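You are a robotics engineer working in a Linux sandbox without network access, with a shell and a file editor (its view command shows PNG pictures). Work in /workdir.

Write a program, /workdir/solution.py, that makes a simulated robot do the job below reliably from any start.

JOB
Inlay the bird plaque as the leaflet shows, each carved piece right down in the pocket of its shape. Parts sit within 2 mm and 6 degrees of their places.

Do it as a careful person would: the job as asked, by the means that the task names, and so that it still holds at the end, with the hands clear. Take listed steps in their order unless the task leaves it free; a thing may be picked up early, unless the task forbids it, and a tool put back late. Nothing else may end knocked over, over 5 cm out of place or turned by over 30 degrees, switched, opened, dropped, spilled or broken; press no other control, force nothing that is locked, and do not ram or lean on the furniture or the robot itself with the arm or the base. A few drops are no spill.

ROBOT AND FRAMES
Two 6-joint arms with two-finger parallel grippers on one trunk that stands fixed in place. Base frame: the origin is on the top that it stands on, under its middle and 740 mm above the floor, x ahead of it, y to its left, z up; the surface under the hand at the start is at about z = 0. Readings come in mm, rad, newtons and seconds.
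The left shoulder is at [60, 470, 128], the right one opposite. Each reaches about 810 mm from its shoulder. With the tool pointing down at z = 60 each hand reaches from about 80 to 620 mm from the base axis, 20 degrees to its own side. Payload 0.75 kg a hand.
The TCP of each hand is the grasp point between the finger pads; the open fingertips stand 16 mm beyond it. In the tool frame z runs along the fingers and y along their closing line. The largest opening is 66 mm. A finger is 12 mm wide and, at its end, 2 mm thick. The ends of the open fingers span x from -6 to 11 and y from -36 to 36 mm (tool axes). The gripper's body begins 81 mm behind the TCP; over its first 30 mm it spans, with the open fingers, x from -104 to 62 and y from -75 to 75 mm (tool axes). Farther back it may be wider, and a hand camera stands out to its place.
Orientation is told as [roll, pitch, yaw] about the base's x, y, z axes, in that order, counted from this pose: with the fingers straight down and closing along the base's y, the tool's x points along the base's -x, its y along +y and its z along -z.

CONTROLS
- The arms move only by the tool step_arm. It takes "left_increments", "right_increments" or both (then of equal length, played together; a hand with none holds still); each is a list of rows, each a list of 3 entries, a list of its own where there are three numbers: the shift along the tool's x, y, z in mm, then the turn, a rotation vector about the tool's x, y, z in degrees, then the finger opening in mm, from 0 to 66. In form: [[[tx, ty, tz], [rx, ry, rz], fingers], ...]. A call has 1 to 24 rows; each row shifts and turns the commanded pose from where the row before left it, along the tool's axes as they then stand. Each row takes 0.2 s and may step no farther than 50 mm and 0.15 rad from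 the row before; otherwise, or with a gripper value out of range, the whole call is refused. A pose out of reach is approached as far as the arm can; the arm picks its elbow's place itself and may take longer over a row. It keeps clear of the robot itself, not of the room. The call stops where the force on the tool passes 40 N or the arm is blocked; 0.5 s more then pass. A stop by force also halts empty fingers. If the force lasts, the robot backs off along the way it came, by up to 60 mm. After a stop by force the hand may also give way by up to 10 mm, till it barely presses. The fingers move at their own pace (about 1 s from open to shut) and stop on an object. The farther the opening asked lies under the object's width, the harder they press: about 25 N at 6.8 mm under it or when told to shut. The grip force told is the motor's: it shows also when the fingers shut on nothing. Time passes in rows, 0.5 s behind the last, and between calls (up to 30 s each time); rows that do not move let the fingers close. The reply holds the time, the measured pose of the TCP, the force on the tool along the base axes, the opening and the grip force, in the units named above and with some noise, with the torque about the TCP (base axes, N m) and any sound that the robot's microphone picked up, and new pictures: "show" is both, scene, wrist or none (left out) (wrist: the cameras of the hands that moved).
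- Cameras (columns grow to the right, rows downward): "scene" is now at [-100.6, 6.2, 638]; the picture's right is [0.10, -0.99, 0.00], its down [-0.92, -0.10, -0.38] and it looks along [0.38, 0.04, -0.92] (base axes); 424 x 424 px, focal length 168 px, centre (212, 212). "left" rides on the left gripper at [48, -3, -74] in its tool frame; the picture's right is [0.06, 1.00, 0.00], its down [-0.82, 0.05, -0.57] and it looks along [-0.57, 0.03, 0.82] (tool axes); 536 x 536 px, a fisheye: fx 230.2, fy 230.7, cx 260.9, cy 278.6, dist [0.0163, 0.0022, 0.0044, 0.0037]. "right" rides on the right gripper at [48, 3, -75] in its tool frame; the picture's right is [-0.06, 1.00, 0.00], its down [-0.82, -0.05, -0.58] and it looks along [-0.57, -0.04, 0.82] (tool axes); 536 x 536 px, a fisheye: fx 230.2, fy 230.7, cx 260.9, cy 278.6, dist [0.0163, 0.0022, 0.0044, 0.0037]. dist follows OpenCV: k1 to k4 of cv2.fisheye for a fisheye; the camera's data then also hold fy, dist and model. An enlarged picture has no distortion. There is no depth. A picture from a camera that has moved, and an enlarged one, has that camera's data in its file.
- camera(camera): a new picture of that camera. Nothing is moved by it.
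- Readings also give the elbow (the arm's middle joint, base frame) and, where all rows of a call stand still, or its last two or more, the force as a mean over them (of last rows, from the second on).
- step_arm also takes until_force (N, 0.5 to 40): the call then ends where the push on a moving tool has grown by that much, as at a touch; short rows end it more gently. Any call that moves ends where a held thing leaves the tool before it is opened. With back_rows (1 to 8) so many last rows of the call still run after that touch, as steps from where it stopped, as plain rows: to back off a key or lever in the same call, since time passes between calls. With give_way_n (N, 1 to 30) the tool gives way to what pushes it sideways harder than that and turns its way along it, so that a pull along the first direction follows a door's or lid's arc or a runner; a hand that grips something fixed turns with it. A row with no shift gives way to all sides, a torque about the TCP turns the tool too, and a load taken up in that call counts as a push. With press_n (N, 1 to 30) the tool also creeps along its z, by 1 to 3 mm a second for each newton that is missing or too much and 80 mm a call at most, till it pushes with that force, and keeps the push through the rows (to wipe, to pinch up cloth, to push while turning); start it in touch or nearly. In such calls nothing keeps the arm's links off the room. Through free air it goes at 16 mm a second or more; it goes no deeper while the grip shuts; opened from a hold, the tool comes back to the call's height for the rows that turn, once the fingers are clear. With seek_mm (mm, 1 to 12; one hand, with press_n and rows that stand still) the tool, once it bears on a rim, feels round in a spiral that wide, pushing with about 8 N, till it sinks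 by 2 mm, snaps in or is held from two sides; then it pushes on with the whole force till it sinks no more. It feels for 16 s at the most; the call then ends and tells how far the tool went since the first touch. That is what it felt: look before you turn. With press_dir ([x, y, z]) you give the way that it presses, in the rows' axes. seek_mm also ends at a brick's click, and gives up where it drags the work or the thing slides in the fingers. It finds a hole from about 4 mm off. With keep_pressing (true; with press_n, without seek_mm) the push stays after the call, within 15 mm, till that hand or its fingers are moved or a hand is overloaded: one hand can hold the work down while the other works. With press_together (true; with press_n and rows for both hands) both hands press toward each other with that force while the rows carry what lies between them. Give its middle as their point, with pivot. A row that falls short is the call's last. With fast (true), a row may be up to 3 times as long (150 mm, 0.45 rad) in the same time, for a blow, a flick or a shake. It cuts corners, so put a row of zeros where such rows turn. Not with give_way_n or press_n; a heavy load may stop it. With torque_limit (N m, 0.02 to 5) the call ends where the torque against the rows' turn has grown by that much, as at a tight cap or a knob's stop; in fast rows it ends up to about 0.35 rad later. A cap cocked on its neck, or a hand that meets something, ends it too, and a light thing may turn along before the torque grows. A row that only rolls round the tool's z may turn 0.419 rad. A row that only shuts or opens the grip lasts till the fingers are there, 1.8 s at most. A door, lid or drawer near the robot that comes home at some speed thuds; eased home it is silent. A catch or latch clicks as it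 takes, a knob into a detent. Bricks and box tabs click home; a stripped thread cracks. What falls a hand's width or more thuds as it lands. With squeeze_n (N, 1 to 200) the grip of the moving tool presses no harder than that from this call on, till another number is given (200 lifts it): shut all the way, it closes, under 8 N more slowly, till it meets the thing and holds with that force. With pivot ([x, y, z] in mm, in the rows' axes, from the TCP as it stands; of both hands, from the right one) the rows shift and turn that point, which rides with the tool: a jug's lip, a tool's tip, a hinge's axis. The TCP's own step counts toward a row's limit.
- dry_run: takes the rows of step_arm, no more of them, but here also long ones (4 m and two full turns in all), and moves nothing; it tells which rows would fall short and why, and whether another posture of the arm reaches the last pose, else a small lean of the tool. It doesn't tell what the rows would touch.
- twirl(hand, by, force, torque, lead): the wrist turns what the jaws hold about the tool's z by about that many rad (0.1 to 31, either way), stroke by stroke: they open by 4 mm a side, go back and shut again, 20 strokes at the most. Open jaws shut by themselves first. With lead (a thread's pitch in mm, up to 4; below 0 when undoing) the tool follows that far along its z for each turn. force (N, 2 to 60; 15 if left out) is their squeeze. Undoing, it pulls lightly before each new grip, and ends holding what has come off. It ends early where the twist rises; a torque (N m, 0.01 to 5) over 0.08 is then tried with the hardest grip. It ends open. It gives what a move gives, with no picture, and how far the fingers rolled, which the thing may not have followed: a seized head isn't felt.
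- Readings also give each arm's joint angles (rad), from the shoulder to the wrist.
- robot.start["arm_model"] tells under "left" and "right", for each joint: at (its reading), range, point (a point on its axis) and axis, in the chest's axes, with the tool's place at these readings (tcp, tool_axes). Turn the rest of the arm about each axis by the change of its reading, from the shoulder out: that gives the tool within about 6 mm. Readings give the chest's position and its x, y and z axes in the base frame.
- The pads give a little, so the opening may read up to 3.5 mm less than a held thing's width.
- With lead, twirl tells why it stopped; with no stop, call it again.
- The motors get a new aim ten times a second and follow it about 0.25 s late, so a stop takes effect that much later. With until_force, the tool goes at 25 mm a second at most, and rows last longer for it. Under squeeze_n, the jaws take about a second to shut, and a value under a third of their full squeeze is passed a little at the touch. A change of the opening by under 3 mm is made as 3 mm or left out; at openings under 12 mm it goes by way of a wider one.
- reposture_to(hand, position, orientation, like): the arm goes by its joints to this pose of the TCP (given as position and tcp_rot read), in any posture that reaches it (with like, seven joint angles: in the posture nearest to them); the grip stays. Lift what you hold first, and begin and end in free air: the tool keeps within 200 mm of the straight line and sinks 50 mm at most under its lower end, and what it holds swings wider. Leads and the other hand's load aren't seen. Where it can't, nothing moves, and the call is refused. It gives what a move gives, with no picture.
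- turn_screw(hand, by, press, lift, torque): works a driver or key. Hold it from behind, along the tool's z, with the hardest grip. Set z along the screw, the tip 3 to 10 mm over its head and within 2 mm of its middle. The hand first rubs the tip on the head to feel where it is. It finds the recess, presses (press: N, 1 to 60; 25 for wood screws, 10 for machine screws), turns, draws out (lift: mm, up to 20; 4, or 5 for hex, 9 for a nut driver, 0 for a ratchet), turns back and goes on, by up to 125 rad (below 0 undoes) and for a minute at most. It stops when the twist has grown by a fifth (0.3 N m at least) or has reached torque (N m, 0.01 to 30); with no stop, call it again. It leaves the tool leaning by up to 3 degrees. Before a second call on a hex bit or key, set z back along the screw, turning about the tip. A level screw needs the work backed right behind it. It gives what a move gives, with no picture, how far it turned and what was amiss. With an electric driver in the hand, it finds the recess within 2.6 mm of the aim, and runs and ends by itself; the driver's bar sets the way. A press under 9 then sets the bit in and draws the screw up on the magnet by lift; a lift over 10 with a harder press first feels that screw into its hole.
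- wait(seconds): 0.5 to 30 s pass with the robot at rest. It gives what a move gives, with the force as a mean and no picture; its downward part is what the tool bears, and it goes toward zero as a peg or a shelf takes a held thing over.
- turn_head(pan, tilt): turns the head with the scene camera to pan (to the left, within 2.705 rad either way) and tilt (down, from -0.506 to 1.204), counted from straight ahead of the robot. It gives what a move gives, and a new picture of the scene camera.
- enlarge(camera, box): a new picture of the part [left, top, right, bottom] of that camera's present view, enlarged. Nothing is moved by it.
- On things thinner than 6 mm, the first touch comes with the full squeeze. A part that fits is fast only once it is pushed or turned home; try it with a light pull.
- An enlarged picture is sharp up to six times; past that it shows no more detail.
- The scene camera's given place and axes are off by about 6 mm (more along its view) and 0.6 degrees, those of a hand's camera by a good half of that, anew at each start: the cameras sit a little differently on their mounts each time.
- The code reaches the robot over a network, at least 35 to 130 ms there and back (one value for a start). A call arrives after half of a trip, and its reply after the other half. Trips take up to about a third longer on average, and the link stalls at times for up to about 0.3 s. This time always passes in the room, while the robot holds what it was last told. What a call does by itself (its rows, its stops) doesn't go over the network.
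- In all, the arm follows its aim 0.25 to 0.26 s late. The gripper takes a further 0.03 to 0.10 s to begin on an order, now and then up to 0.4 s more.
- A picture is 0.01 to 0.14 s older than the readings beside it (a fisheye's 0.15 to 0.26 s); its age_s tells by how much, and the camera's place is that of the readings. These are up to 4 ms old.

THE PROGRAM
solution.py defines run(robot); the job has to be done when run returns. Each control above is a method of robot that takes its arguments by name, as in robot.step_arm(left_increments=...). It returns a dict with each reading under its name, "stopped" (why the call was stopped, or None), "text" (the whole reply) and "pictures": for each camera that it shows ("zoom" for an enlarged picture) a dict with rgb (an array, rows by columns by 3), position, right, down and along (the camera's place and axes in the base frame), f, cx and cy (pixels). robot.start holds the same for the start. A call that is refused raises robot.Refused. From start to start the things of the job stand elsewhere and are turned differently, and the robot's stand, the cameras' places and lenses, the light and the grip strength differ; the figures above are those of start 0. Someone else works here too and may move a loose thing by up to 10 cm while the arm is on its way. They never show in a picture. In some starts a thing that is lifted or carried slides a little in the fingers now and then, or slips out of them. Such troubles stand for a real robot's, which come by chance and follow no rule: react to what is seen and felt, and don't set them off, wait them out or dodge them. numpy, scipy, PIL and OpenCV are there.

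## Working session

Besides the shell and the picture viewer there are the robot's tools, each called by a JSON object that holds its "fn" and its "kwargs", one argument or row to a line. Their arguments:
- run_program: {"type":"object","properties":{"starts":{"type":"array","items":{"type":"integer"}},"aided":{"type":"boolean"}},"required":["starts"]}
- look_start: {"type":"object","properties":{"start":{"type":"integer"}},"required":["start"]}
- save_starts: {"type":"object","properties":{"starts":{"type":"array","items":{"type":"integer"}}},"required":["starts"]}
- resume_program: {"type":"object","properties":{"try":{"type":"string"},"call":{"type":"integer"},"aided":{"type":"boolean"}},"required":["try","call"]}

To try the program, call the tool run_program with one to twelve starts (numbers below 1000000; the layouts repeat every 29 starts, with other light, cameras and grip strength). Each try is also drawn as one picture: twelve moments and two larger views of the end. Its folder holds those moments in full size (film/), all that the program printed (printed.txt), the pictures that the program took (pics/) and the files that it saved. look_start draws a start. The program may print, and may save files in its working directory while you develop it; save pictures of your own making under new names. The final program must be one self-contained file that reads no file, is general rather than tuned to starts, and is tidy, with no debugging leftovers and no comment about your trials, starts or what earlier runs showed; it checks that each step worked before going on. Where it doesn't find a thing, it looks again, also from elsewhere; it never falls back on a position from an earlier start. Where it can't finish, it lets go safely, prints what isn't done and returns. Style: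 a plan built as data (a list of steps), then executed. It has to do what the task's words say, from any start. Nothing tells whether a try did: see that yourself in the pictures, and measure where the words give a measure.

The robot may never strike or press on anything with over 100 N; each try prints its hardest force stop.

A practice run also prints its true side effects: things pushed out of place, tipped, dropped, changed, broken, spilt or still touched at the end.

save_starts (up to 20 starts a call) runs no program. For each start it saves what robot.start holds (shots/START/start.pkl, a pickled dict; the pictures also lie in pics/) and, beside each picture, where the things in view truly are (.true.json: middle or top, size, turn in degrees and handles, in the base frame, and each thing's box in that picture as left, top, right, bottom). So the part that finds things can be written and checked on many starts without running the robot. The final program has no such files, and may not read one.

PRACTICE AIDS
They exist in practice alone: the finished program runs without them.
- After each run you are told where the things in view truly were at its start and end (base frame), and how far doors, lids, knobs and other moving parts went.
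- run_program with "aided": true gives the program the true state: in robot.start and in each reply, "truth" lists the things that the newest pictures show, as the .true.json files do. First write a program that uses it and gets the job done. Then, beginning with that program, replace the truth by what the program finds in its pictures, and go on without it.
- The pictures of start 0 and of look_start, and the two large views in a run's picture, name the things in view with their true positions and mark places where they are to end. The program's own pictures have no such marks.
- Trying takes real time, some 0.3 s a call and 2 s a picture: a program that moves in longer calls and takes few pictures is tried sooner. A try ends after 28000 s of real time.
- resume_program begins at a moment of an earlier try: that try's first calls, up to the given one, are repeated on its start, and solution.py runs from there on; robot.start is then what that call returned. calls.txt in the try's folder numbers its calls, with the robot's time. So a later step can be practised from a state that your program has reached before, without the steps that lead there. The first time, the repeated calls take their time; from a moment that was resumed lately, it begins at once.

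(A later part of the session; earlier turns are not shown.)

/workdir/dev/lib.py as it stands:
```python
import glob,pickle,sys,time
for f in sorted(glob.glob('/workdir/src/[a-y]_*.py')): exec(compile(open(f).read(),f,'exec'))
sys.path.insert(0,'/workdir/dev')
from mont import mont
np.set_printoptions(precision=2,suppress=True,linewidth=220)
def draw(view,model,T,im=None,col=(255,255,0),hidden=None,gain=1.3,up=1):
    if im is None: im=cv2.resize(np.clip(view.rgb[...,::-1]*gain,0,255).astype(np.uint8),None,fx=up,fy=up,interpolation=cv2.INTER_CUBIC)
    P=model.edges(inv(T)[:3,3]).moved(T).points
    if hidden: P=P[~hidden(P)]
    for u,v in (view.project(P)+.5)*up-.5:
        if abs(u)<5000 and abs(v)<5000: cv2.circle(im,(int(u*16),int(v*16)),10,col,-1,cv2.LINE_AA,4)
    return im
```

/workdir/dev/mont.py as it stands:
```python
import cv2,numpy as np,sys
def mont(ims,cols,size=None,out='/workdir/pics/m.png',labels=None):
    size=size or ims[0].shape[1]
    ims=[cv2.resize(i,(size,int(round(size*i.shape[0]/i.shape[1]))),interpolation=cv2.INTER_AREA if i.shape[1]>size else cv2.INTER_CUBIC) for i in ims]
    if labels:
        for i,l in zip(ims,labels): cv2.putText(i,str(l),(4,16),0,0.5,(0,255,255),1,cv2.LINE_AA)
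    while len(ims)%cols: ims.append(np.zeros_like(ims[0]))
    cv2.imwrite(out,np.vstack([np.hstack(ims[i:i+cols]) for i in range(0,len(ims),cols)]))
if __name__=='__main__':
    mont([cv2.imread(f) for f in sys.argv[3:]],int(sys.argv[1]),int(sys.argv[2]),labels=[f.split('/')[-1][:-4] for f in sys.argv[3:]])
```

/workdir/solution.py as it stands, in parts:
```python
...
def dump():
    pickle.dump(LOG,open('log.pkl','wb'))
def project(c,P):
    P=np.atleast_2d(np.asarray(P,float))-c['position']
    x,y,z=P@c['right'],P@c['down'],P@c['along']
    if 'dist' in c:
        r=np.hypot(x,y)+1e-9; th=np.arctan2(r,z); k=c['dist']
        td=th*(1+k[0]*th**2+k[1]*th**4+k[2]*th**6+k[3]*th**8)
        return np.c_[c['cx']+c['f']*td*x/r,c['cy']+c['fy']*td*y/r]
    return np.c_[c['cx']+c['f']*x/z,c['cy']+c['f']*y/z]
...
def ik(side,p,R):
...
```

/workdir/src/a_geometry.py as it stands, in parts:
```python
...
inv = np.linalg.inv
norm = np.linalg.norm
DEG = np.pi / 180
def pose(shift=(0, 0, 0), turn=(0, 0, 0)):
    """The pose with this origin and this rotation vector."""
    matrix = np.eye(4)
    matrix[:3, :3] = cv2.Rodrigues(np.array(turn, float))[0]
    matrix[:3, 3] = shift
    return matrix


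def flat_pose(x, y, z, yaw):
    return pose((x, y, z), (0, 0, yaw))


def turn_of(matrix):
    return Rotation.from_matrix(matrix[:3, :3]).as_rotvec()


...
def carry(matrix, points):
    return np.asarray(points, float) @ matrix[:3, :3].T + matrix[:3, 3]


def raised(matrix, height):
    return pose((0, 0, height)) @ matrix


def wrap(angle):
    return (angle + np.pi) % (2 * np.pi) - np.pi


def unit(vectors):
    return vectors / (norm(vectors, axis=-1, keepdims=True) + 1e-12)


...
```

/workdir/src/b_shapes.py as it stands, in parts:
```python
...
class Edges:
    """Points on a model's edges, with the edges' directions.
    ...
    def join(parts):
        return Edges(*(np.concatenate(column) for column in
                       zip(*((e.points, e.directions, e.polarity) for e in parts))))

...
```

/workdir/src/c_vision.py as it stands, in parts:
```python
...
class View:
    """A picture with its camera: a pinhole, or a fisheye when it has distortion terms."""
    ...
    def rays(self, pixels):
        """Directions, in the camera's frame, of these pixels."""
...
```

View /workdir/runs/009_start1/film.png

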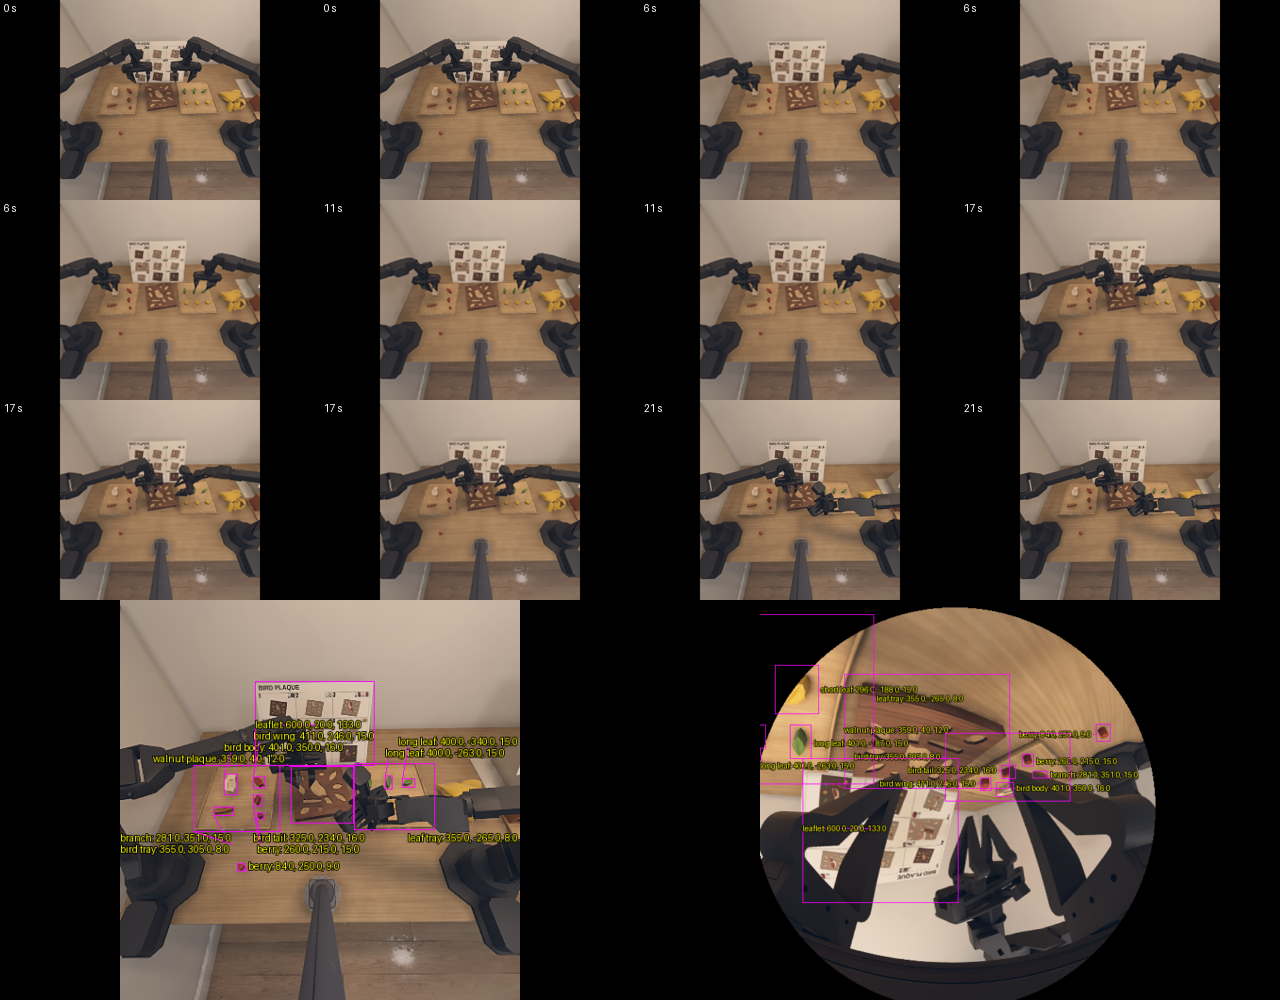

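```bash
cd /workdir && python3 - <<'E'
import pickle,json
d=pickle.load(open('shots/0/start.pkl','rb'))
print(d.keys())
for s in ('left','right'):
    print(s, json.dumps(d['arm_model'][s])[:1500])
print({k:v for k,v in d['pictures']['scene'].items() if k!='rgb'})
import numpy as np
for s in range(0,29,4):
    d=pickle.load(open(f'shots/{s}/start.pkl','rb')); p=d['pictures']['scene']; print(s,np.round(p['position'],1),np.round(p['along'],2),p['f'],d['head pan, tilt'],d['left_position'],d['right_position'],d['chest position'])
E
cat runs/009_start1/pics/005_zoom.json
```

```text
dict_keys(['stopped', 'text', 'clock', 'left_position', 'left_tcp_rot', 'left_contact_force', 'left_torque', 'left_gripper_width', 'left_grip_force', 'left_joint angles', 'left_elbow', 'right_position', 'right_tcp_rot', 'right_contact_force', 'right_torque', 'right_gripper_width', 'right_grip_force', 'right_joint angles', 'right_elbow', 'chest position', 'chest axes', 'head pan, tilt', 'pictures', 'arm_model'])
left {"at": [0.90391, 0.30596, 0.0, 1.04406, 0.00122, 1.81514, 0.89745], "range": [[-3.05433, 3.05433], [-1.81514, 1.22173], [0.0, 0.0], [0.03491, 3.10669], [-3.05433, 3.05433], [-1.8326, 2.19911], [-3.05433, 3.05433]], "point": [[60.0, 470.0, -48.0], [60.0, 470.0, 0.0], [60.0, 470.0, 0.0], [151.0, 354.4, 268.2], [271.7, 201.0, 312.0], [332.1, 124.4, 333.9], [330.4, 126.2, 229.2]], "axis": [[0.0, 0.0, -1.0], [0.7858, 0.6185, 0.0], [0.0, 0.0, 0.0], [0.7858, 0.6185, 0.0], [-0.6035, 0.7667, -0.219], [0.7859, 0.6183, -0.0011], [0.0155, -0.0179, 0.9997]], "slides": [false, false, false, false, false, false, false], "tcp": [329.0, 127.9, 134.2], "tool_axes": [[-0.9999, 0.0058, 0.0148], [0.0061, 0.9998, 0.0178], [-0.0147, 0.0179, -0.9997]]}
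right {"at": [0.87773, 0.13142, 0.0, 1.30236, 0.00052, 1.72753, 0.87057], "range": [[-3.05433, 3.05433], [-1.81514, 1.22173], [0.0, 0.0], [0.03491, 3.10669], [-3.05433, 3.05433], [-1.8326, 2.19911], [-3.05433, 3.05433]], "point": [[60.0, -470.0, -48.0], [60.0, -470.0, 0.0], [60.0, -470.0, 0.0], [122.8, -394.4, 289.7], [249.4, -242.0, 317.0], [312.7, -165.8, 330.7], [311.4, -167.3, 225.9]], "axis": [[0.0, 0.0, 1.0], [-0.7692, 0.639, 0.0], [0.0, 0.0, 0.0], [-0.7692, 0.639, 0.0], [0.633, 0.762, 0.1367], [-0.7693, 0.6389, 0.0005], [-0.0128, -0.0147, -0.9998]], "slides": [false, false, false, false, false, false, false], "tcp": [310.2, -168.7, 131.0], "tool_axes": [[-0.9999, -0.0062, 0.0121], [-0.0064, 0.9999, -0.0146], [-0.012, -0.0147, -0.9998]]}
{'position': array([-100.6,    6.2,  638. ]), 'right': array([ 0.1039, -0.9946,  0.    ]), 'down': array([-0.9189, -0.096 , -0.3827]), 'along': array([ 0.3807,  0.0398, -0.9239]), 'f': 168.2, 'cx': 212.0, 'cy': 212.0, 'age_s': 0.054}
0 [-100.6    6.2  638. ] [ 0.38  0.04 -0.92] 168.2 [0.103, 1.178] [329.0, 128.4, 262.3] [310.4, -168.6, 259.0] [0.0, 0.0, 127.9]
4 [-92.7   2.7 643.5] [ 0.47  0.02 -0.88] 189.7 [0.042, 1.084] [335.0, 109.8, 214.7] [320.3, -146.8, 215.4] [0.1, 0.1, 127.9]
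8 [-87.5  -2.3 649.5] [ 0.54 -0.02 -0.84] 160.9 [-0.031, 1.005] [325.0, 137.6, 216.8] [326.5, -131.2, 216.8] [-0.1, -0.0, 128.0]
12 [-97.8   1.7 640. ] [ 0.41  0.01 -0.91] 208.0 [0.028, 1.147] [322.6, 142.8, 215.8] [317.8, -153.4, 270.3] [-0.1, 0.2, 128.0]
16 [-78.4  -4.4 661. ] [ 0.65 -0.04 -0.76] 159.6 [-0.054, 0.857] [315.6, 161.0, 281.8] [317.4, -153.0, 217.0] [-0.1, 0.0, 128.0]
20 [-9.080e+01  1.000e-01  6.462e+02] [ 0.5   0.   -0.87] 172.1 [0.002, 1.051] [337.6, 101.2, 214.8] [327.7, -129.1, 235.8] [-0.1, -0.0, 128.0]
24 [-76.1   5.9 664.7] [ 0.69  0.05 -0.73] 187.5 [0.072, 0.812] [322.8, 142.6, 216.5] [325.8, -134.8, 270.1] [-0.1, 0.0, 128.0]
28 [-78.9   4.8 660.5] [ 0.65  0.04 -0.76] 167.4 [0.059, 0.862] [329.5, 126.8, 216.5] [317.4, -152.7, 216.8] [0.0, -0.0, 128.0]
{"position": [271.9, 295.6, 223.6], "right": [-0.0591, 0.9982, -0.0084], "down": [0.8186, 0.0533, 0.5718], "along": [0.5712, 0.0269, -0.8203], "f": 432.2, "cx": 270.4, "cy": 325.9, "age_s": 0.245}
```

```bash
cd /workdir/dev && cat > c1.py <<'E'
from lib import *
import json
R={}; W=[]
for s in range(29):
    d=pickle.load(open(f'/workdir/shots/{s}/start.pkl','rb'))
    for cam in ('left','right'):
        rgb=d['pictures'][cam]['rgb'].astype(float)
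        for t in json.load(open(f'/workdir/shots/{s}/pics/000_{cam}.true.json'))['things']:
            if 'box' not in t or any(w in t['name'] for w in ('tray','leaflet')): continue
            l,u,r,b=t['box']; x,y=(l+r)//2,(u+b)//2
            if min(r-l,b-u)<12 or np.hypot(x-261,y-278)>235: continue
            k=2 if 'plaque' not in t['name'] else 30
            c=np.median(rgb[y-k:y+k+1,x-k:x+k+1].reshape(-1,3),0); m=30 if k==2 else 110
            w=rgb[max(y-m,0):y+m,max(x-m,0):x+m].reshape(-1,3); w=np.median(w[w[:,0]>np.percentile(w[:,0],40)],0)
            if c[0]<1.15*c[2] and c.max()<70: continue
            f=lambda c:np.log(np.array([(c[0]+5)/(c[1]+5),(c[2]+5)/(c[1]+5),c[1]+5]))
            R.setdefault(t['name'],[]).append(f(c)-f(w)); W.append(np.r_[w,f(w)])
for n,v in R.items(): print(n,len(v),*[np.percentile(v,q,axis=0) for q in (3,25,50,75,97)])
print('wood',*[np.percentile(W,q,axis=0) for q in (1,25,50,75,99)],sep='\n')
E
python3 c1.py
```

```text
walnut plaque 58 [ 0.01 -0.   -0.45] [ 0.07  0.03 -0.29] [ 0.1   0.05 -0.24] [ 0.12  0.06 -0.17] [ 0.13  0.09 -0.02]
bird body 32 [-0.12  0.01  0.01] [-0.08  0.12  0.17] [-0.07  0.14  0.19] [-0.06  0.14  0.21] [-0.01  0.17  0.24]
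bird wing 54 [ 0.45  0.09 -0.85] [ 0.54  0.14 -0.81] [ 0.56  0.16 -0.78] [ 0.59  0.18 -0.74] [ 0.61  0.23 -0.63]
bird tail 41 [ 0.43  0.1  -1.1 ] [ 0.5   0.13 -0.91] [ 0.53  0.15 -0.72] [ 0.56  0.18 -0.64] [ 0.61  0.24 -0.55]
branch 29 [ 0.22 -0.13 -0.44] [ 0.23 -0.11 -0.42] [ 0.24 -0.09 -0.41] [ 0.24 -0.08 -0.39] [ 0.25 -0.05 -0.36]
long leaf 136 [-0.39 -0.38 -0.72] [-0.37 -0.3  -0.3 ] [-0.35 -0.28 -0.21] [-0.31 -0.23 -0.18] [-0.19 -0.15 -0.13]
short leaf 101 [-0.06 -0.54  0.  ] [-0.01 -0.49  0.03] [ 0.01 -0.45  0.06] [ 0.02 -0.39  0.08] [ 0.04 -0.24  0.11]
berry 49 [ 0.41  0.09 -0.74] [ 0.46  0.12 -0.62] [ 0.48  0.15 -0.59] [ 0.49  0.16 -0.55] [ 0.53  0.18 -0.5 ]
wood
[137.99 105.95  73.98   0.11  -0.42   4.71]
[172.   133.38  93.     0.2   -0.38   4.93]
[197.5  154.   106.     0.24  -0.35   5.07]
[221.   177.   122.     0.26  -0.33   5.2 ]
[255.   223.01 162.02   0.32  -0.26   5.43]
```

```bash
cd /workdir && cat >> src/b_shapes.py <<'E'

class Fingers:
    """The fingertips as the hand's camera sees them, in the tool's frame."""

    TIP = np.array([3.4, 0.0, 16.6])
    PROFILE = np.array([(14.7, 10.3, -10), (8.45, 1.9, 16.6), (8.45, 0.3, 16.6), (-1.6, 0.3, 16.6), (-9.4, 0.3, -30)])
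    middle = TIP

    def __init__(self, opening):
        self.opening = opening
        self.profiles = {side: (self.PROFILE + (0, opening / 2, 0)) * (1, side, 1) for side in (1, -1)}

    def edges(self, eye):
        return Edges.join([Edges(np.linspace(start, end, count + 2)[1:-1], np.tile(unit(end - start), (count, 1)),
                                 np.full(count, -side))
                           for side, profile in self.profiles.items()
                           for start, end, count in zip(profile, profile[1:], (20, 2, 10, 24))])

    def hides(self, points, eye, margin=1.0):
        hidden = np.zeros(len(points), bool)
        for side, profile in self.profiles.items():
            behind = points[:, 1] * side > self.opening / 2 + 0.5
            for first in (0, 2, 3):
                normal = side * unit(np.cross(profile[first] - eye, profile[first + 1] - eye))
                behind &= unit(points - eye) @ normal < margin / norm(self.TIP - eye)
            hidden |= behind
        return hidden

E
cat > src/d_arms.py <<'E'
# ----------------------------------------------------------------------------- the arms

SIDES = {"left": 1, "right": -1}
TOOL_DOWN = pose(turn=(0, np.pi, 0))
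SHOULDER = np.array([60.0, 470.0, 128.0])
UPPER_ARM, FOREARM, WRIST = 305.94, 300.0, 200.0
WIDEST = 66.0


def shoulder_of(side):
    return SHOULDER * (1, SIDES[side], 1)


def joints_of(side, tool):
    """Heading, lean of the upper arm and of the forearm, and the wrist's roll, pitch and twist."""
    wrist = tool[:3, 3] - WRIST * tool[:3, 2] - shoulder_of(side)
    span = min(norm(wrist), UPPER_ARM + FOREARM)
    heading = np.arctan2(wrist[1], wrist[0])
    rise = np.arctan2(norm(wrist[:2]), wrist[2])
    upper = rise - np.arccos(np.clip((UPPER_ARM ** 2 + span ** 2 - FOREARM ** 2) / (2 * UPPER_ARM * span), -1, 1))
    fore = rise + np.arccos(np.clip((FOREARM ** 2 + span ** 2 - UPPER_ARM ** 2) / (2 * FOREARM * span), -1, 1))
    hand = (pose(turn=(0, -fore, 0)) @ pose(turn=(0, 0, -heading)) @ tool)[:3, :3]
    return np.array([heading, upper, fore, np.arctan2(hand[1, 2], hand[0, 2]),
                     np.arccos(np.clip(hand[2, 2], -1, 1)), np.arctan2(hand[2, 1], -hand[2, 0])])


def tool_of(side, joints):
    heading, upper, fore, roll, pitch, twist = joints
    return (pose(shoulder_of(side), (0, 0, heading)) @ pose(turn=(0, upper, 0))
            @ pose((0, 0, UPPER_ARM), (0, fore - upper, 0)) @ pose((0, 0, FOREARM), (0, 0, roll))
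            @ pose(turn=(0, pitch, 0)) @ pose((0, 0, WRIST), (0, 0, twist)))


def glide(start, end, stride):
    """Poses along a straight line, the start left out, that are small enough steps for a row."""
    turn = turn_of(inv(start) @ end)
    count = max(1, int(np.ceil(max(norm(end[:3, 3] - start[:3, 3]) / stride, norm(turn) / 0.12))))
    return [pose(share * (end[:3, 3] - start[:3, 3])) @ start @ pose(turn=share * turn)
            for share in np.arange(1, count + 1) / count]


def swing(side, start, end, stride):
    """Poses from start to end that follow the joints, while the height changes evenly."""
    first, last = joints_of(side, start), joints_of(side, end)
    poses = [start]
    for share in np.linspace(0, 1, 13)[1:]:
        tool = tool_of(side, first + share * (last - first))
        tool[2, 3] = start[2, 3] + share * (end[2, 3] - start[2, 3])
        poses.append(tool)
    lengths = np.cumsum([0] + [max(norm(a[:3, 3] - b[:3, 3]) / stride, norm(turn_of(inv(a) @ b)) / 0.12)
                               for a, b in zip(poses, poses[1:])])
    count = max(1, int(np.ceil(lengths[-1])))
    path = []
    for place in np.interp(np.arange(1, count + 1) / count * lengths[-1], lengths, np.arange(13)):
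        index = min(int(place), 11)
        path.append(between(poses[index], poses[index + 1], place - index))
    return path


class Hand:
    """One arm: what it was last told, what it reads, and its camera."""

    def __init__(self, robot, side):
        self.robot, self.side = robot, side
        self.note(robot.start)
        self.aim = self.tool
        self.opening = WIDEST
        self.camera = inv(self.tool) @ View(robot.start["pictures"][side]).pose

    def note(self, reply):
        self.reply = reply
        self.tool = pose(reply[self.side + "_position"])
        self.tool[:3, :3] = (Rotation.from_euler("xyz", reply[self.side + "_tcp_rot"]).as_matrix()
                             @ TOOL_DOWN[:3, :3])
        self.width = reply[self.side + "_gripper_width"]

    def play(self, aims, opening=None, **options):
        """Leads the tool through these poses, one to a row. Tells whether nothing stopped it."""
        if opening is not None:
            self.opening = float(np.clip(opening, 0, WIDEST))
        for first in range(0, len(aims), 24):
            rows = []
            for aim in aims[first:first + 24]:
                step = inv(self.aim) @ aim
                rows.append([step[:3, 3].tolist(), (turn_of(step) / DEG).tolist(), self.opening])
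                self.aim = aim
            self.note(self.robot.step_arm(**{self.side + "_increments": rows}, **options))
            if self.reply["stopped"] or norm(self.aim[:3, 3] - self.tool[:3, 3]) > 30:
                self.aim = self.tool
                return False
        return True

    def travel(self, goal, height, opening=None):
        """Rises to the height, swings over the goal and comes down to it."""
        up, over = (raised(tool, max(0, height - tool[2, 3])) for tool in (self.aim, goal))
        path = glide(self.aim, up, 20) + swing(self.side, up, over, 35) + glide(over, goal, 20)
        return self.play(path + [goal], opening)

    def wide_view(self):
        self.note(self.robot.camera(camera=self.side))
        return View(self.reply["pictures"][self.side])
E
python3 - <<'E'
s=open('/workdir/src/a_geometry.py').read()
s=s.replace('''def wrap(angle):''','''def between(start, end, share):
    return pose(share * (end[:3, 3] - start[:3, 3])) @ start @ pose(turn=share * turn_of(inv(start) @ end))


def wrap(angle):''')
open('/workdir/src/a_geometry.py','w').write(s)
s=open('/workdir/src/d_arms.py').read()
s=s.replace('''    return [pose(share * (end[:3, 3] - start[:3, 3])) @ start @ pose(turn=share * turn)
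            for share in np.arange(1, count + 1) / count]''','''    return [between(start, end, step / count) for step in range(1, count + 1)]''')
open('/workdir/src/d_arms.py','w').write(s)
E
cat > dev/e6.py <<'E'
import pickle
def run(robot):
    LOG=[]; rs=np.random.RandomState(int(abs(robot.start['left_position'][1]*10)))
    def keep(tag,o): LOG.append((tag,o)); return o
    keep('start',robot.start)
    T={}
    for t in robot.start['truth'] if isinstance(robot.start['truth'],list) else robot.start['truth']['things']: T.setdefault(t['name'],[]).append(t)
    H={s:Hand(robot,s) for s in SIDES}
    def zoom(cam,view,P,half):
        u,v=view.project(np.array(P,float))+.5; n=view.size
        u=min(max(u,half),n-half); v=min(max(v,half),n-half)
        return robot.enlarge(camera=cam,box=[int(u-half),int(v-half),int(u+half),int(v+half)])
    for s,h in H.items():
        h.travel(flat_pose(300,340*SIDES[s],200,-.4*SIDES[s])@TOOL_DOWN,0)
    sv=View(robot.start['pictures']['scene'])
    for P in ((280,300,15),(310,20,15),(300,-260,15)):
        c=carry(inv(sv.pose),P); keep('scene',zoom('scene',sv,c,int(235*sv.focal[0]/c[2])))
    pl=np.array(T['walnut plaque'][0]['centre'],float)
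    for s,h in H.items():
        fv=View(robot.start['pictures'][s])
        keep('fingers'+s,zoom(s,fv,carry(inv(h.camera),[3,0,10]),115))
        names=['bird body',rs.choice(['bird wing','bird tail','branch'])] if s=='left' else ['long leaf','short leaf']
        for n in names:
            if n not in T: continue
            t=T[n][rs.randint(len(T[n]))]; P=np.array(t['centre'],float)
            for k in range(100):
                g=flat_pose(*P[:2],78,rs.uniform(-3.2,3.2))@TOOL_DOWN; q=joints_of(s,g)
                if abs(q[5])<2.6: break
            h.travel(g,110); h.play([g]*2)
            o=keep(n+':'+s,zoom(s,fv,carry(inv(h.tool@h.camera),P),90))
        for i in range(2):
            for k in range(1000):
                g=flat_pose(*(pl[:2]+rs.uniform(-80,80,2)),85,rs.uniform(-3.2,3.2))@TOOL_DOWN@pose(turn=(0,rs.choice([0,0,-.4,.4]),0)); q=joints_of(s,g)
                if abs(q[5])<2.6 and q[2]-q[1]>.55 and q[4]<1.7 and g[0,3]<390: break
            else: continue
            h.travel(g,110); h.play([g]*2,opening=20); h.wide_view(); keep('plaque:'+s,h.reply)
        h.travel(flat_pose(300,340*SIDES[s],200,-.4*SIDES[s])@TOOL_DOWN,0,66)
        print(s,h.reply['stopped'],np.round(h.tool[:3,3]-h.aim[:3,3],1))
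    pickle.dump(LOG,open('log.pkl','wb'))
E
cat src/a_*.py src/b_*.py src/c_*.py src/d_*.py dev/e6.py > solution.py
cd dev; python3 - <<'E'
from lib import *
for s in SIDES:
    g=flat_pose(330,100*SIDES[s],90,1)@TOOL_DOWN@pose(turn=(0,.3,0)); q=joints_of(s,g); print(q,abs(tool_of(s,q)-g).max())
    import explib; print(explib.ik(s,g[:3,3],g[:3,:3])[0]); print(len(swing(s,g,flat_pose(300,340*SIDES[s],200,-.4)@TOOL_DOWN,35)))
d=pickle.load(open('/workdir/shots/0/start.pkl','rb')); v=View(d['pictures']['left'])
class R: start=d
h=Hand(R,'left'); px=np.stack(np.meshgrid(np.arange(536),np.arange(536)),-1).reshape(-1,2)
m=Fingers(66).hides(carry(h.camera,v.rays(px)*200),h.camera[:3,3]).reshape(536,536); im=v.rgb[...,::-1].copy(); im[m,1]=180; cv2.imwrite('/workdir/pics/m.png',im)
E
```

```text
[-0.81  0.55  1.94 -0.32  1.15 -1.69] 1.1368683772161603e-13
[ 0.81  0.35  1.58 -0.32  1.15 -1.69]
12
[ 0.95  0.81  1.76 -0.02  1.68 -0.05] 1.7053025658242404e-13
[ 0.95  0.62  1.14 -0.02  1.68 -0.05]
12
```

View /workdir/pics/m.png

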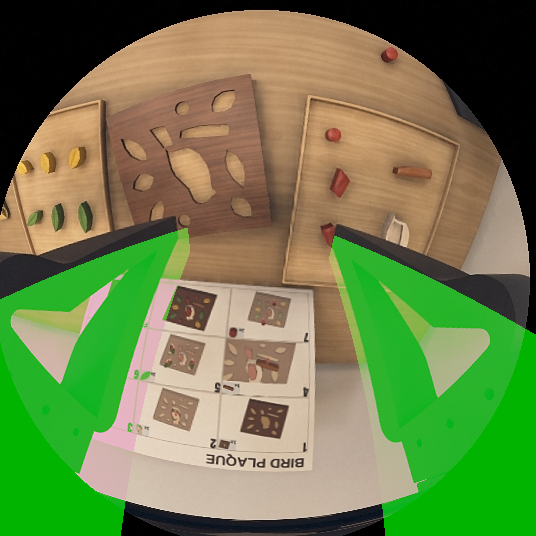

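{"fn": "run_program", "kwargs": {
  "starts": [2,5,8,13,19,22],
  "aided": true
}}

```text
start 2: the program crashed; ended at 19 s after 15 calls; force stops 0; side effects: none; picture: runs/010_start2/film.png
truly, at the start (base frame, mm): walnut plaque middle [351.0, 16.0, 12.0], turned -74.0 degrees; bird body middle [401.0, 350.0, 16.0], turned -102.0 degrees; bird wing middle [411.0, 246.0, 15.0], turned -65.0 degrees; bird tail middle [325.0, 234.0, 16.0], turned -125.0 degrees; branch middle [281.0, 351.0, 15.0], turned -80.0 degrees; long leaf middle [401.0, -187.0, 15.0], turned -90.0 degrees; long leaf middle [400.0, -263.0, 15.0], turned -105.0 degrees; long leaf middle [400.0, -340.0, 15.0], turned -150.0 degrees; short leaf middle [296.0, -188.0, 15.0], turned -120.0 degrees; short leaf middle [296.0, -263.0, 15.0], turned -80.0 degrees; short leaf middle [296.0, -338.0, 15.0], turned -25.0 degrees; berry middle [160.0, 355.0, 9.0], turned 99.0 degrees; berry middle [260.0, 215.0, 15.0], turned -90.0 degrees; bird tray middle [355.0, 305.0, 8.0], turned -90.0 degrees; leaf tray middle [355.0, -265.0, 8.0], turned -90.0 degrees; leaflet middle [600.0, 20.0, 133.0], turned -90.0 degrees
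truly, at the end (base frame, mm): walnut plaque middle [351.0, 16.0, 12.0], turned -74.0 degrees; bird body middle [401.0, 350.0, 16.0], turned -102.0 degrees; bird wing middle [411.0, 246.0, 15.0], turned -65.0 degrees; bird tail middle [325.0, 234.0, 16.0], turned -125.0 degrees; branch middle [281.0, 351.0, 15.0], turned -80.0 degrees; long leaf middle [401.0, -187.0, 15.0], turned -90.0 degrees; long leaf middle [400.0, -263.0, 15.0], turned -105.0 degrees; long leaf middle [400.0, -340.0, 15.0], turned -150.0 degrees; short leaf middle [296.0, -188.0, 15.0], turned -120.0 degrees; short leaf middle [296.0, -263.0, 15.0], turned -80.0 degrees; short leaf middle [296.0, -338.0, 15.0], turned -25.0 degrees; berry middle [160.0, 355.0, 9.0], turned 99.0 degrees; berry middle [260.0, 215.0, 15.0], turned -90.0 degrees; leaf tray middle [355.0, -265.0, 8.0], turned -90.0 degrees; leaflet middle [600.0, 20.0, 133.0], turned -90.0 degrees; duster middle [321.0, -521.0, 19.0], its own corners [[269.0, -541.0, 7.0], [227.0, -470.0, 1.0], [317.0, -547.0, 44.0], [369.0, -599.0, 1.0]], 21% lying open
Traceback (most recent call last):
  File "solution.py", line 578, in run
    h.travel(g,110); h.play([g]*2,opening=20); h.wide_view(); keep('plaque:'+s,h.reply)
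                                               ~~~~~~~~~~~^^
  File "solution.py", line 541, in wide_view
    self.note(self.robot.camera(camera=self.side))
    ~~~~~~~~~^^^^^^^^^^^^^^^^^^^^^^^^^^^^^^^^^^^^^
  File "solution.py", line 513, in note
    self.tool = pose(reply[self.side + "_position"])
                     ~~~~~^^^^^^^^^^^^^^^^^^^^^^^^^
KeyError: 'left_position'

start 5: the program crashed; ended at 28 s after 17 calls; force stops 0; side effects: none; picture: runs/010_start5/film.png
truly, at the start (base frame, mm): walnut plaque middle [363.0, 9.0, 12.0], turned -83.0 degrees; bird body middle [401.0, 350.0, 16.0], turned -102.0 degrees; bird wing middle [411.0, 246.0, 15.0], turned -65.0 degrees; bird tail middle [325.0, 234.0, 16.0], turned -125.0 degrees; branch middle [281.0, 351.0, 15.0], turned -80.0 degrees; long leaf middle [401.0, -187.0, 15.0], turned -90.0 degrees; long leaf middle [400.0, -263.0, 15.0], turned -105.0 degrees; long leaf middle [400.0, -340.0, 15.0], turned -150.0 degrees; short leaf middle [296.0, -188.0, 15.0], turned -120.0 degrees; short leaf middle [296.0, -263.0, 15.0], turned -80.0 degrees; short leaf middle [296.0, -338.0, 15.0], turned -25.0 degrees; berry middle [251.0, 257.0, 15.0], turned -61.0 degrees; berry middle [260.0, 215.0, 15.0], turned -90.0 degrees; leaf tray middle [355.0, -265.0, 8.0], turned -90.0 degrees; bird tray middle [355.0, 305.0, 8.0], turned -90.0 degrees; leaflet middle [616.0, 43.0, 133.0], turned -89.0 degrees
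truly, at the end (base frame, mm): walnut plaque middle [363.0, 9.0, 12.0], turned -83.0 degrees; bird body middle [401.0, 350.0, 16.0], turned -102.0 degrees; bird wing middle [411.0, 246.0, 15.0], turned -65.0 degrees; bird tail middle [325.0, 234.0, 16.0], turned -125.0 degrees; branch middle [281.0, 351.0, 15.0], turned -80.0 degrees; long leaf middle [401.0, -187.0, 15.0], turned -90.0 degrees; long leaf middle [400.0, -263.0, 15.0], turned -105.0 degrees; long leaf middle [400.0, -340.0, 15.0], turned -150.0 degrees; short leaf middle [296.0, -188.0, 15.0], turned -120.0 degrees; short leaf middle [296.0, -263.0, 15.0], turned -80.0 degrees; short leaf middle [296.0, -338.0, 15.0], turned -25.0 degrees; berry middle [251.0, 257.0, 15.0], turned -61.0 degrees; berry middle [260.0, 215.0, 15.0], turned -90.0 degrees; leaf tray middle [355.0, -265.0, 8.0], turned -90.0 degrees; leaflet middle [616.0, 43.0, 133.0], turned -89.0 degrees; duster middle [321.0, -521.0, 19.0], its own corners [[269.0, -541.0, 7.0], [227.0, -470.0, 1.0], [317.0, -547.0, 44.0], [369.0, -599.0, 1.0]], 21% lying open
Traceback (most recent call last):
  File "solution.py", line 578, in run
    h.travel(g,110); h.play([g]*2,opening=20); h.wide_view(); keep('plaque:'+s,h.reply)
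                                               ~~~~~~~~~~~^^
  File "solution.py", line 541, in wide_view
    self.note(self.robot.camera(camera=self.side))
    ~~~~~~~~~^^^^^^^^^^^^^^^^^^^^^^^^^^^^^^^^^^^^^
  File "solution.py", line 513, in note
    self.tool = pose(reply[self.side + "_position"])
                     ~~~~~^^^^^^^^^^^^^^^^^^^^^^^^^
KeyError: 'left_position'

start 8: the program crashed; ended at 19 s after 15 calls; force stops 0; side effects: none; picture: runs/010_start8/film.png
truly, at the start (base frame, mm): walnut plaque middle [347.0, 35.0, 12.0], turned 173.0 degrees; bird body middle [401.0, 350.0, 16.0], turned -102.0 degrees; bird wing middle [411.0, 245.0, 15.0], turned -65.0 degrees; bird tail middle [325.0, 234.0, 16.0], turned -125.0 degrees; branch middle [282.0, 351.0, 15.0], turned -80.0 degrees; long leaf middle [401.0, -187.0, 15.0], turned -90.0 degrees; long leaf middle [400.0, -264.0, 15.0], turned -105.0 degrees; long leaf middle [400.0, -340.0, 15.0], turned -150.0 degrees; short leaf middle [296.0, -188.0, 15.0], turned -120.0 degrees; short leaf middle [296.0, -263.0, 15.0], turned -80.0 degrees; short leaf middle [296.0, -338.0, 15.0], turned -25.0 degrees; berry middle [227.0, 351.0, 15.0], turned 4.0 degrees; berry middle [260.0, 215.0, 15.0], turned -90.0 degrees; leaf tray middle [355.0, -265.0, 8.0], turned -90.0 degrees; bird tray middle [355.0, 305.0, 8.0], turned -90.0 degrees; leaflet middle [617.0, 32.0, 133.0], turned -91.0 degrees
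truly, at the end (base frame, mm): walnut plaque middle [347.0, 35.0, 12.0], turned 173.0 degrees; bird body middle [401.0, 350.0, 16.0], turned -102.0 degrees; bird wing middle [411.0, 245.0, 15.0], turned -65.0 degrees; bird tail middle [325.0, 234.0, 16.0], turned -125.0 degrees; branch middle [282.0, 351.0, 15.0], turned -80.0 degrees; long leaf middle [401.0, -187.0, 15.0], turned -90.0 degrees; long leaf middle [400.0, -264.0, 15.0], turned -105.0 degrees; long leaf middle [400.0, -340.0, 15.0], turned -150.0 degrees; short leaf middle [296.0, -188.0, 15.0], turned -120.0 degrees; short leaf middle [296.0, -263.0, 15.0], turned -80.0 degrees; short leaf middle [296.0, -338.0, 15.0], turned -25.0 degrees; berry middle [227.0, 351.0, 15.0], turned 4.0 degrees; berry middle [260.0, 215.0, 15.0], turned -90.0 degrees; leaf tray middle [355.0, -265.0, 8.0], turned -90.0 degrees; leaflet middle [617.0, 32.0, 133.0], turned -91.0 degrees; bird tray middle [355.0, 305.0, 8.0], turned -90.0 degrees
Traceback (most recent call last):
  File "solution.py", line 578, in run
    h.travel(g,110); h.play([g]*2,opening=20); h.wide_view(); keep('plaque:'+s,h.reply)
                                               ~~~~~~~~~~~^^
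  File "solution.py", line 541, in wide_view
    self.note(self.robot.camera(camera=self.side))
    ~~~~~~~~~^^^^^^^^^^^^^^^^^^^^^^^^^^^^^^^^^^^^^
  File "solution.py", line 513, in note
    self.tool = pose(reply[self.side + "_position"])
                     ~~~~~^^^^^^^^^^^^^^^^^^^^^^^^^
KeyError: 'left_position'

start 13: the program crashed; ended at 22 s after 15 calls; force stops 0; side effects: none; picture: runs/010_start13/film.png
truly, at the start (base frame, mm): walnut plaque middle [353.0, 20.0, 12.0], turned -169.0 degrees; bird body middle [401.0, 350.0, 16.0], turned -102.0 degrees; bird wing middle [411.0, 246.0, 15.0], turned -65.0 degrees; bird tail middle [325.0, 234.0, 16.0], turned -125.0 degrees; branch middle [281.0, 351.0, 15.0], turned -80.0 degrees; long leaf middle [401.0, -187.0, 15.0], turned -90.0 degrees; long leaf middle [400.0, -263.0, 15.0], turned -105.0 degrees; long leaf middle [400.0, -340.0, 15.0], turned -150.0 degrees; short leaf middle [296.0, -188.0, 15.0], turned -120.0 degrees; short leaf middle [296.0, -263.0, 15.0], turned -80.0 degrees; short leaf middle [296.0, -338.0, 15.0], turned -25.0 degrees; berry middle [257.0, 289.0, 15.0], turned -105.0 degrees; berry middle [260.0, 215.0, 15.0], turned -90.0 degrees; leaf tray middle [355.0, -265.0, 8.0], turned -90.0 degrees; bird tray middle [355.0, 305.0, 8.0], turned -90.0 degrees; leaflet middle [607.0, 13.0, 133.0], turned -92.0 degrees
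truly, at the end (base frame, mm): walnut plaque middle [353.0, 20.0, 12.0], turned -169.0 degrees; bird wing middle [411.0, 246.0, 15.0], turned -65.0 degrees; bird tail middle [325.0, 234.0, 16.0], turned -125.0 degrees; branch middle [281.0, 351.0, 15.0], turned -80.0 degrees; long leaf middle [401.0, -187.0, 15.0], turned -90.0 degrees; long leaf middle [400.0, -263.0, 15.0], turned -105.0 degrees; long leaf middle [400.0, -340.0, 15.0], turned -150.0 degrees; short leaf middle [296.0, -188.0, 15.0], turned -120.0 degrees; short leaf middle [296.0, -263.0, 15.0], turned -80.0 degrees; short leaf middle [296.0, -338.0, 15.0], turned -25.0 degrees; berry middle [257.0, 289.0, 15.0], turned -105.0 degrees; berry middle [260.0, 215.0, 15.0], turned -90.0 degrees; leaf tray middle [355.0, -265.0, 8.0], turned -90.0 degrees; duster middle [321.0, -521.0, 19.0], its own corners [[269.0, -541.0, 7.0], [227.0, -470.0, 1.0], [317.0, -547.0, 44.0], [369.0, -599.0, 1.0]], 21% lying open; bird tray middle [355.0, 305.0, 8.0], turned -90.0 degrees; leaflet middle [607.0, 13.0, 133.0], turned -92.0 degrees
Traceback (most recent call last):
  File "solution.py", line 578, in run
    h.travel(g,110); h.play([g]*2,opening=20); h.wide_view(); keep('plaque:'+s,h.reply)
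                                               ~~~~~~~~~~~^^
  File "solution.py", line 541, in wide_view
    self.note(self.robot.camera(camera=self.side))
    ~~~~~~~~~^^^^^^^^^^^^^^^^^^^^^^^^^^^^^^^^^^^^^
  File "solution.py", line 513, in note
    self.tool = pose(reply[self.side + "_position"])
                     ~~~~~^^^^^^^^^^^^^^^^^^^^^^^^^
KeyError: 'left_position'

start 19: the program crashed; ended at 17 s after 15 calls; force stops 0; side effects: none; picture: runs/010_start19/film.png
truly, at the start (base frame, mm): walnut plaque middle [330.0, 74.0, 12.0], turned 16.0 degrees; bird body middle [401.0, 400.0, 16.0], turned -102.0 degrees; bird wing middle [411.0, 296.0, 15.0], turned -65.0 degrees; bird tail middle [325.0, 284.0, 16.0], turned -125.0 degrees; branch middle [281.0, 401.0, 15.0], turned -80.0 degrees; long leaf middle [401.0, -137.0, 15.0], turned -90.0 degrees; long leaf middle [400.0, -213.0, 15.0], turned -105.0 degrees; long leaf middle [400.0, -290.0, 15.0], turned -150.0 degrees; short leaf middle [296.0, -138.0, 15.0], turned -120.0 degrees; short leaf middle [296.0, -213.0, 15.0], turned -80.0 degrees; short leaf middle [296.0, -288.0, 15.0], turned -25.0 degrees; berry middle [254.0, 331.0, 15.0], turned 38.0 degrees; berry middle [260.0, 265.0, 15.0], turned -90.0 degrees; leaf tray middle [355.0, -215.0, 8.0], turned -90.0 degrees; bird tray middle [355.0, 355.0, 8.0], turned -90.0 degrees; leaflet middle [620.0, 45.0, 133.0], turned -89.0 degrees
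truly, at the end (base frame, mm): walnut plaque middle [330.0, 74.0, 12.0], turned 16.0 degrees; bird body middle [401.0, 400.0, 16.0], turned -102.0 degrees; bird wing middle [411.0, 296.0, 15.0], turned -65.0 degrees; bird tail middle [325.0, 284.0, 16.0], turned -125.0 degrees; branch middle [281.0, 401.0, 15.0], turned -80.0 degrees; long leaf middle [401.0, -137.0, 15.0], turned -90.0 degrees; long leaf middle [400.0, -213.0, 15.0], turned -105.0 degrees; long leaf middle [400.0, -290.0, 15.0], turned -150.0 degrees; short leaf middle [296.0, -138.0, 15.0], turned -120.0 degrees; short leaf middle [296.0, -213.0, 15.0], turned -80.0 degrees; short leaf middle [296.0, -288.0, 15.0], turned -25.0 degrees; berry middle [254.0, 331.0, 15.0], turned 38.0 degrees; berry middle [260.0, 265.0, 15.0], turned -90.0 degrees; duster middle [321.0, -471.0, 19.0], its own corners [[269.0, -491.0, 7.0], [227.0, -420.0, 1.0], [317.0, -497.0, 44.0], [369.0, -549.0, 1.0]], 21% lying open; bird tray middle [355.0, 355.0, 8.0], turned -90.0 degrees; leaf tray middle [355.0, -215.0, 8.0], turned -90.0 degrees
Traceback (most recent call last):
  File "solution.py", line 578, in run
    h.travel(g,110); h.play([g]*2,opening=20); h.wide_view(); keep('plaque:'+s,h.reply)
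                                               ~~~~~~~~~~~^^
  File "solution.py", line 541, in wide_view
    self.note(self.robot.camera(camera=self.side))
    ~~~~~~~~~^^^^^^^^^^^^^^^^^^^^^^^^^^^^^^^^^^^^^
  File "solution.py", line 513, in note
    self.tool = pose(reply[self.side + "_position"])
                     ~~~~~^^^^^^^^^^^^^^^^^^^^^^^^^
KeyError: 'left_position'

start 22: the program crashed; ended at 23 s after 15 calls; force stops 0; side effects: none; picture: runs/010_start22/film.png
truly, at the start (base frame, mm): walnut plaque middle [263.0, 29.0, 12.0], turned -168.0 degrees; bird body middle [401.0, 350.0, 16.0], turned -102.0 degrees; bird wing middle [411.0, 245.0, 15.0], turned -65.0 degrees; bird tail middle [325.0, 234.0, 16.0], turned -125.0 degrees; branch middle [282.0, 351.0, 15.0], turned -80.0 degrees; long leaf middle [401.0, -187.0, 15.0], turned -90.0 degrees; long leaf middle [400.0, -264.0, 15.0], turned -105.0 degrees; long leaf middle [400.0, -340.0, 15.0], turned -150.0 degrees; short leaf middle [296.0, -188.0, 15.0], turned -120.0 degrees; short leaf middle [296.0, -263.0, 15.0], turned -80.0 degrees; short leaf middle [296.0, -338.0, 15.0], turned -25.0 degrees; berry middle [119.0, 252.0, 9.0], turned 137.0 degrees; berry middle [260.0, 215.0, 15.0], turned -90.0 degrees; leaf tray middle [355.0, -265.0, 8.0], turned -90.0 degrees; bird tray middle [355.0, 305.0, 8.0], turned -90.0 degrees; leaflet middle [610.0, 75.0, 133.0], turned -92.0 degrees
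truly, at the end (base frame, mm): walnut plaque middle [263.0, 29.0, 12.0], turned -168.0 degrees; bird body middle [401.0, 350.0, 16.0], turned -102.0 degrees; bird wing middle [411.0, 245.0, 15.0], turned -65.0 degrees; bird tail middle [325.0, 234.0, 16.0], turned -125.0 degrees; branch middle [282.0, 351.0, 15.0], turned -80.0 degrees; long leaf middle [401.0, -187.0, 15.0], turned -90.0 degrees; long leaf middle [400.0, -264.0, 15.0], turned -105.0 degrees; long leaf middle [400.0, -340.0, 15.0], turned -150.0 degrees; short leaf middle [296.0, -188.0, 15.0], turned -120.0 degrees; short leaf middle [296.0, -263.0, 15.0], turned -80.0 degrees; short leaf middle [296.0, -338.0, 15.0], turned -25.0 degrees; berry middle [119.0, 252.0, 9.0], turned 137.0 degrees; berry middle [260.0, 215.0, 15.0], turned -90.0 degrees; leaf tray middle [355.0, -265.0, 8.0], turned -90.0 degrees; duster middle [321.0, -521.0, 19.0], its own corners [[269.0, -541.0, 7.0], [227.0, -470.0, 1.0], [316.0, -547.0, 44.0], [369.0, -599.0, 1.0]], 21% lying open; bird tray middle [355.0, 305.0, 8.0], turned -90.0 degrees
Traceback (most recent call last):
  File "solution.py", line 578, in run
    h.travel(g,110); h.play([g]*2,opening=20); h.wide_view(); keep('plaque:'+s,h.reply)
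                                               ~~~~~~~~~~~^^
  File "solution.py", line 541, in wide_view
    self.note(self.robot.camera(camera=self.side))
    ~~~~~~~~~^^^^^^^^^^^^^^^^^^^^^^^^^^^^^^^^^^^^^
  File "solution.py", line 513, in note
    self.tool = pose(reply[self.side + "_position"])
                     ~~~~~^^^^^^^^^^^^^^^^^^^^^^^^^
KeyError: 'left_position'
```

```bash
cd /workdir && python3 - <<'E'
s=open('src/d_arms.py').read()
s=s[:s.index("\n    def wide_view")]
open('src/d_arms.py','w').write(s)
s=open('dev/e6.py').read()
s=s.replace("h.wide_view(); keep('plaque:'+s,h.reply)","keep('plaque:'+s,robot.camera(camera=s))")
open('dev/e6.py','w').write(s)
E
cat src/a_*.py src/b_*.py src/c_*.py src/d_*.py dev/e6.py > solution.py
```

```text
(no output)
```

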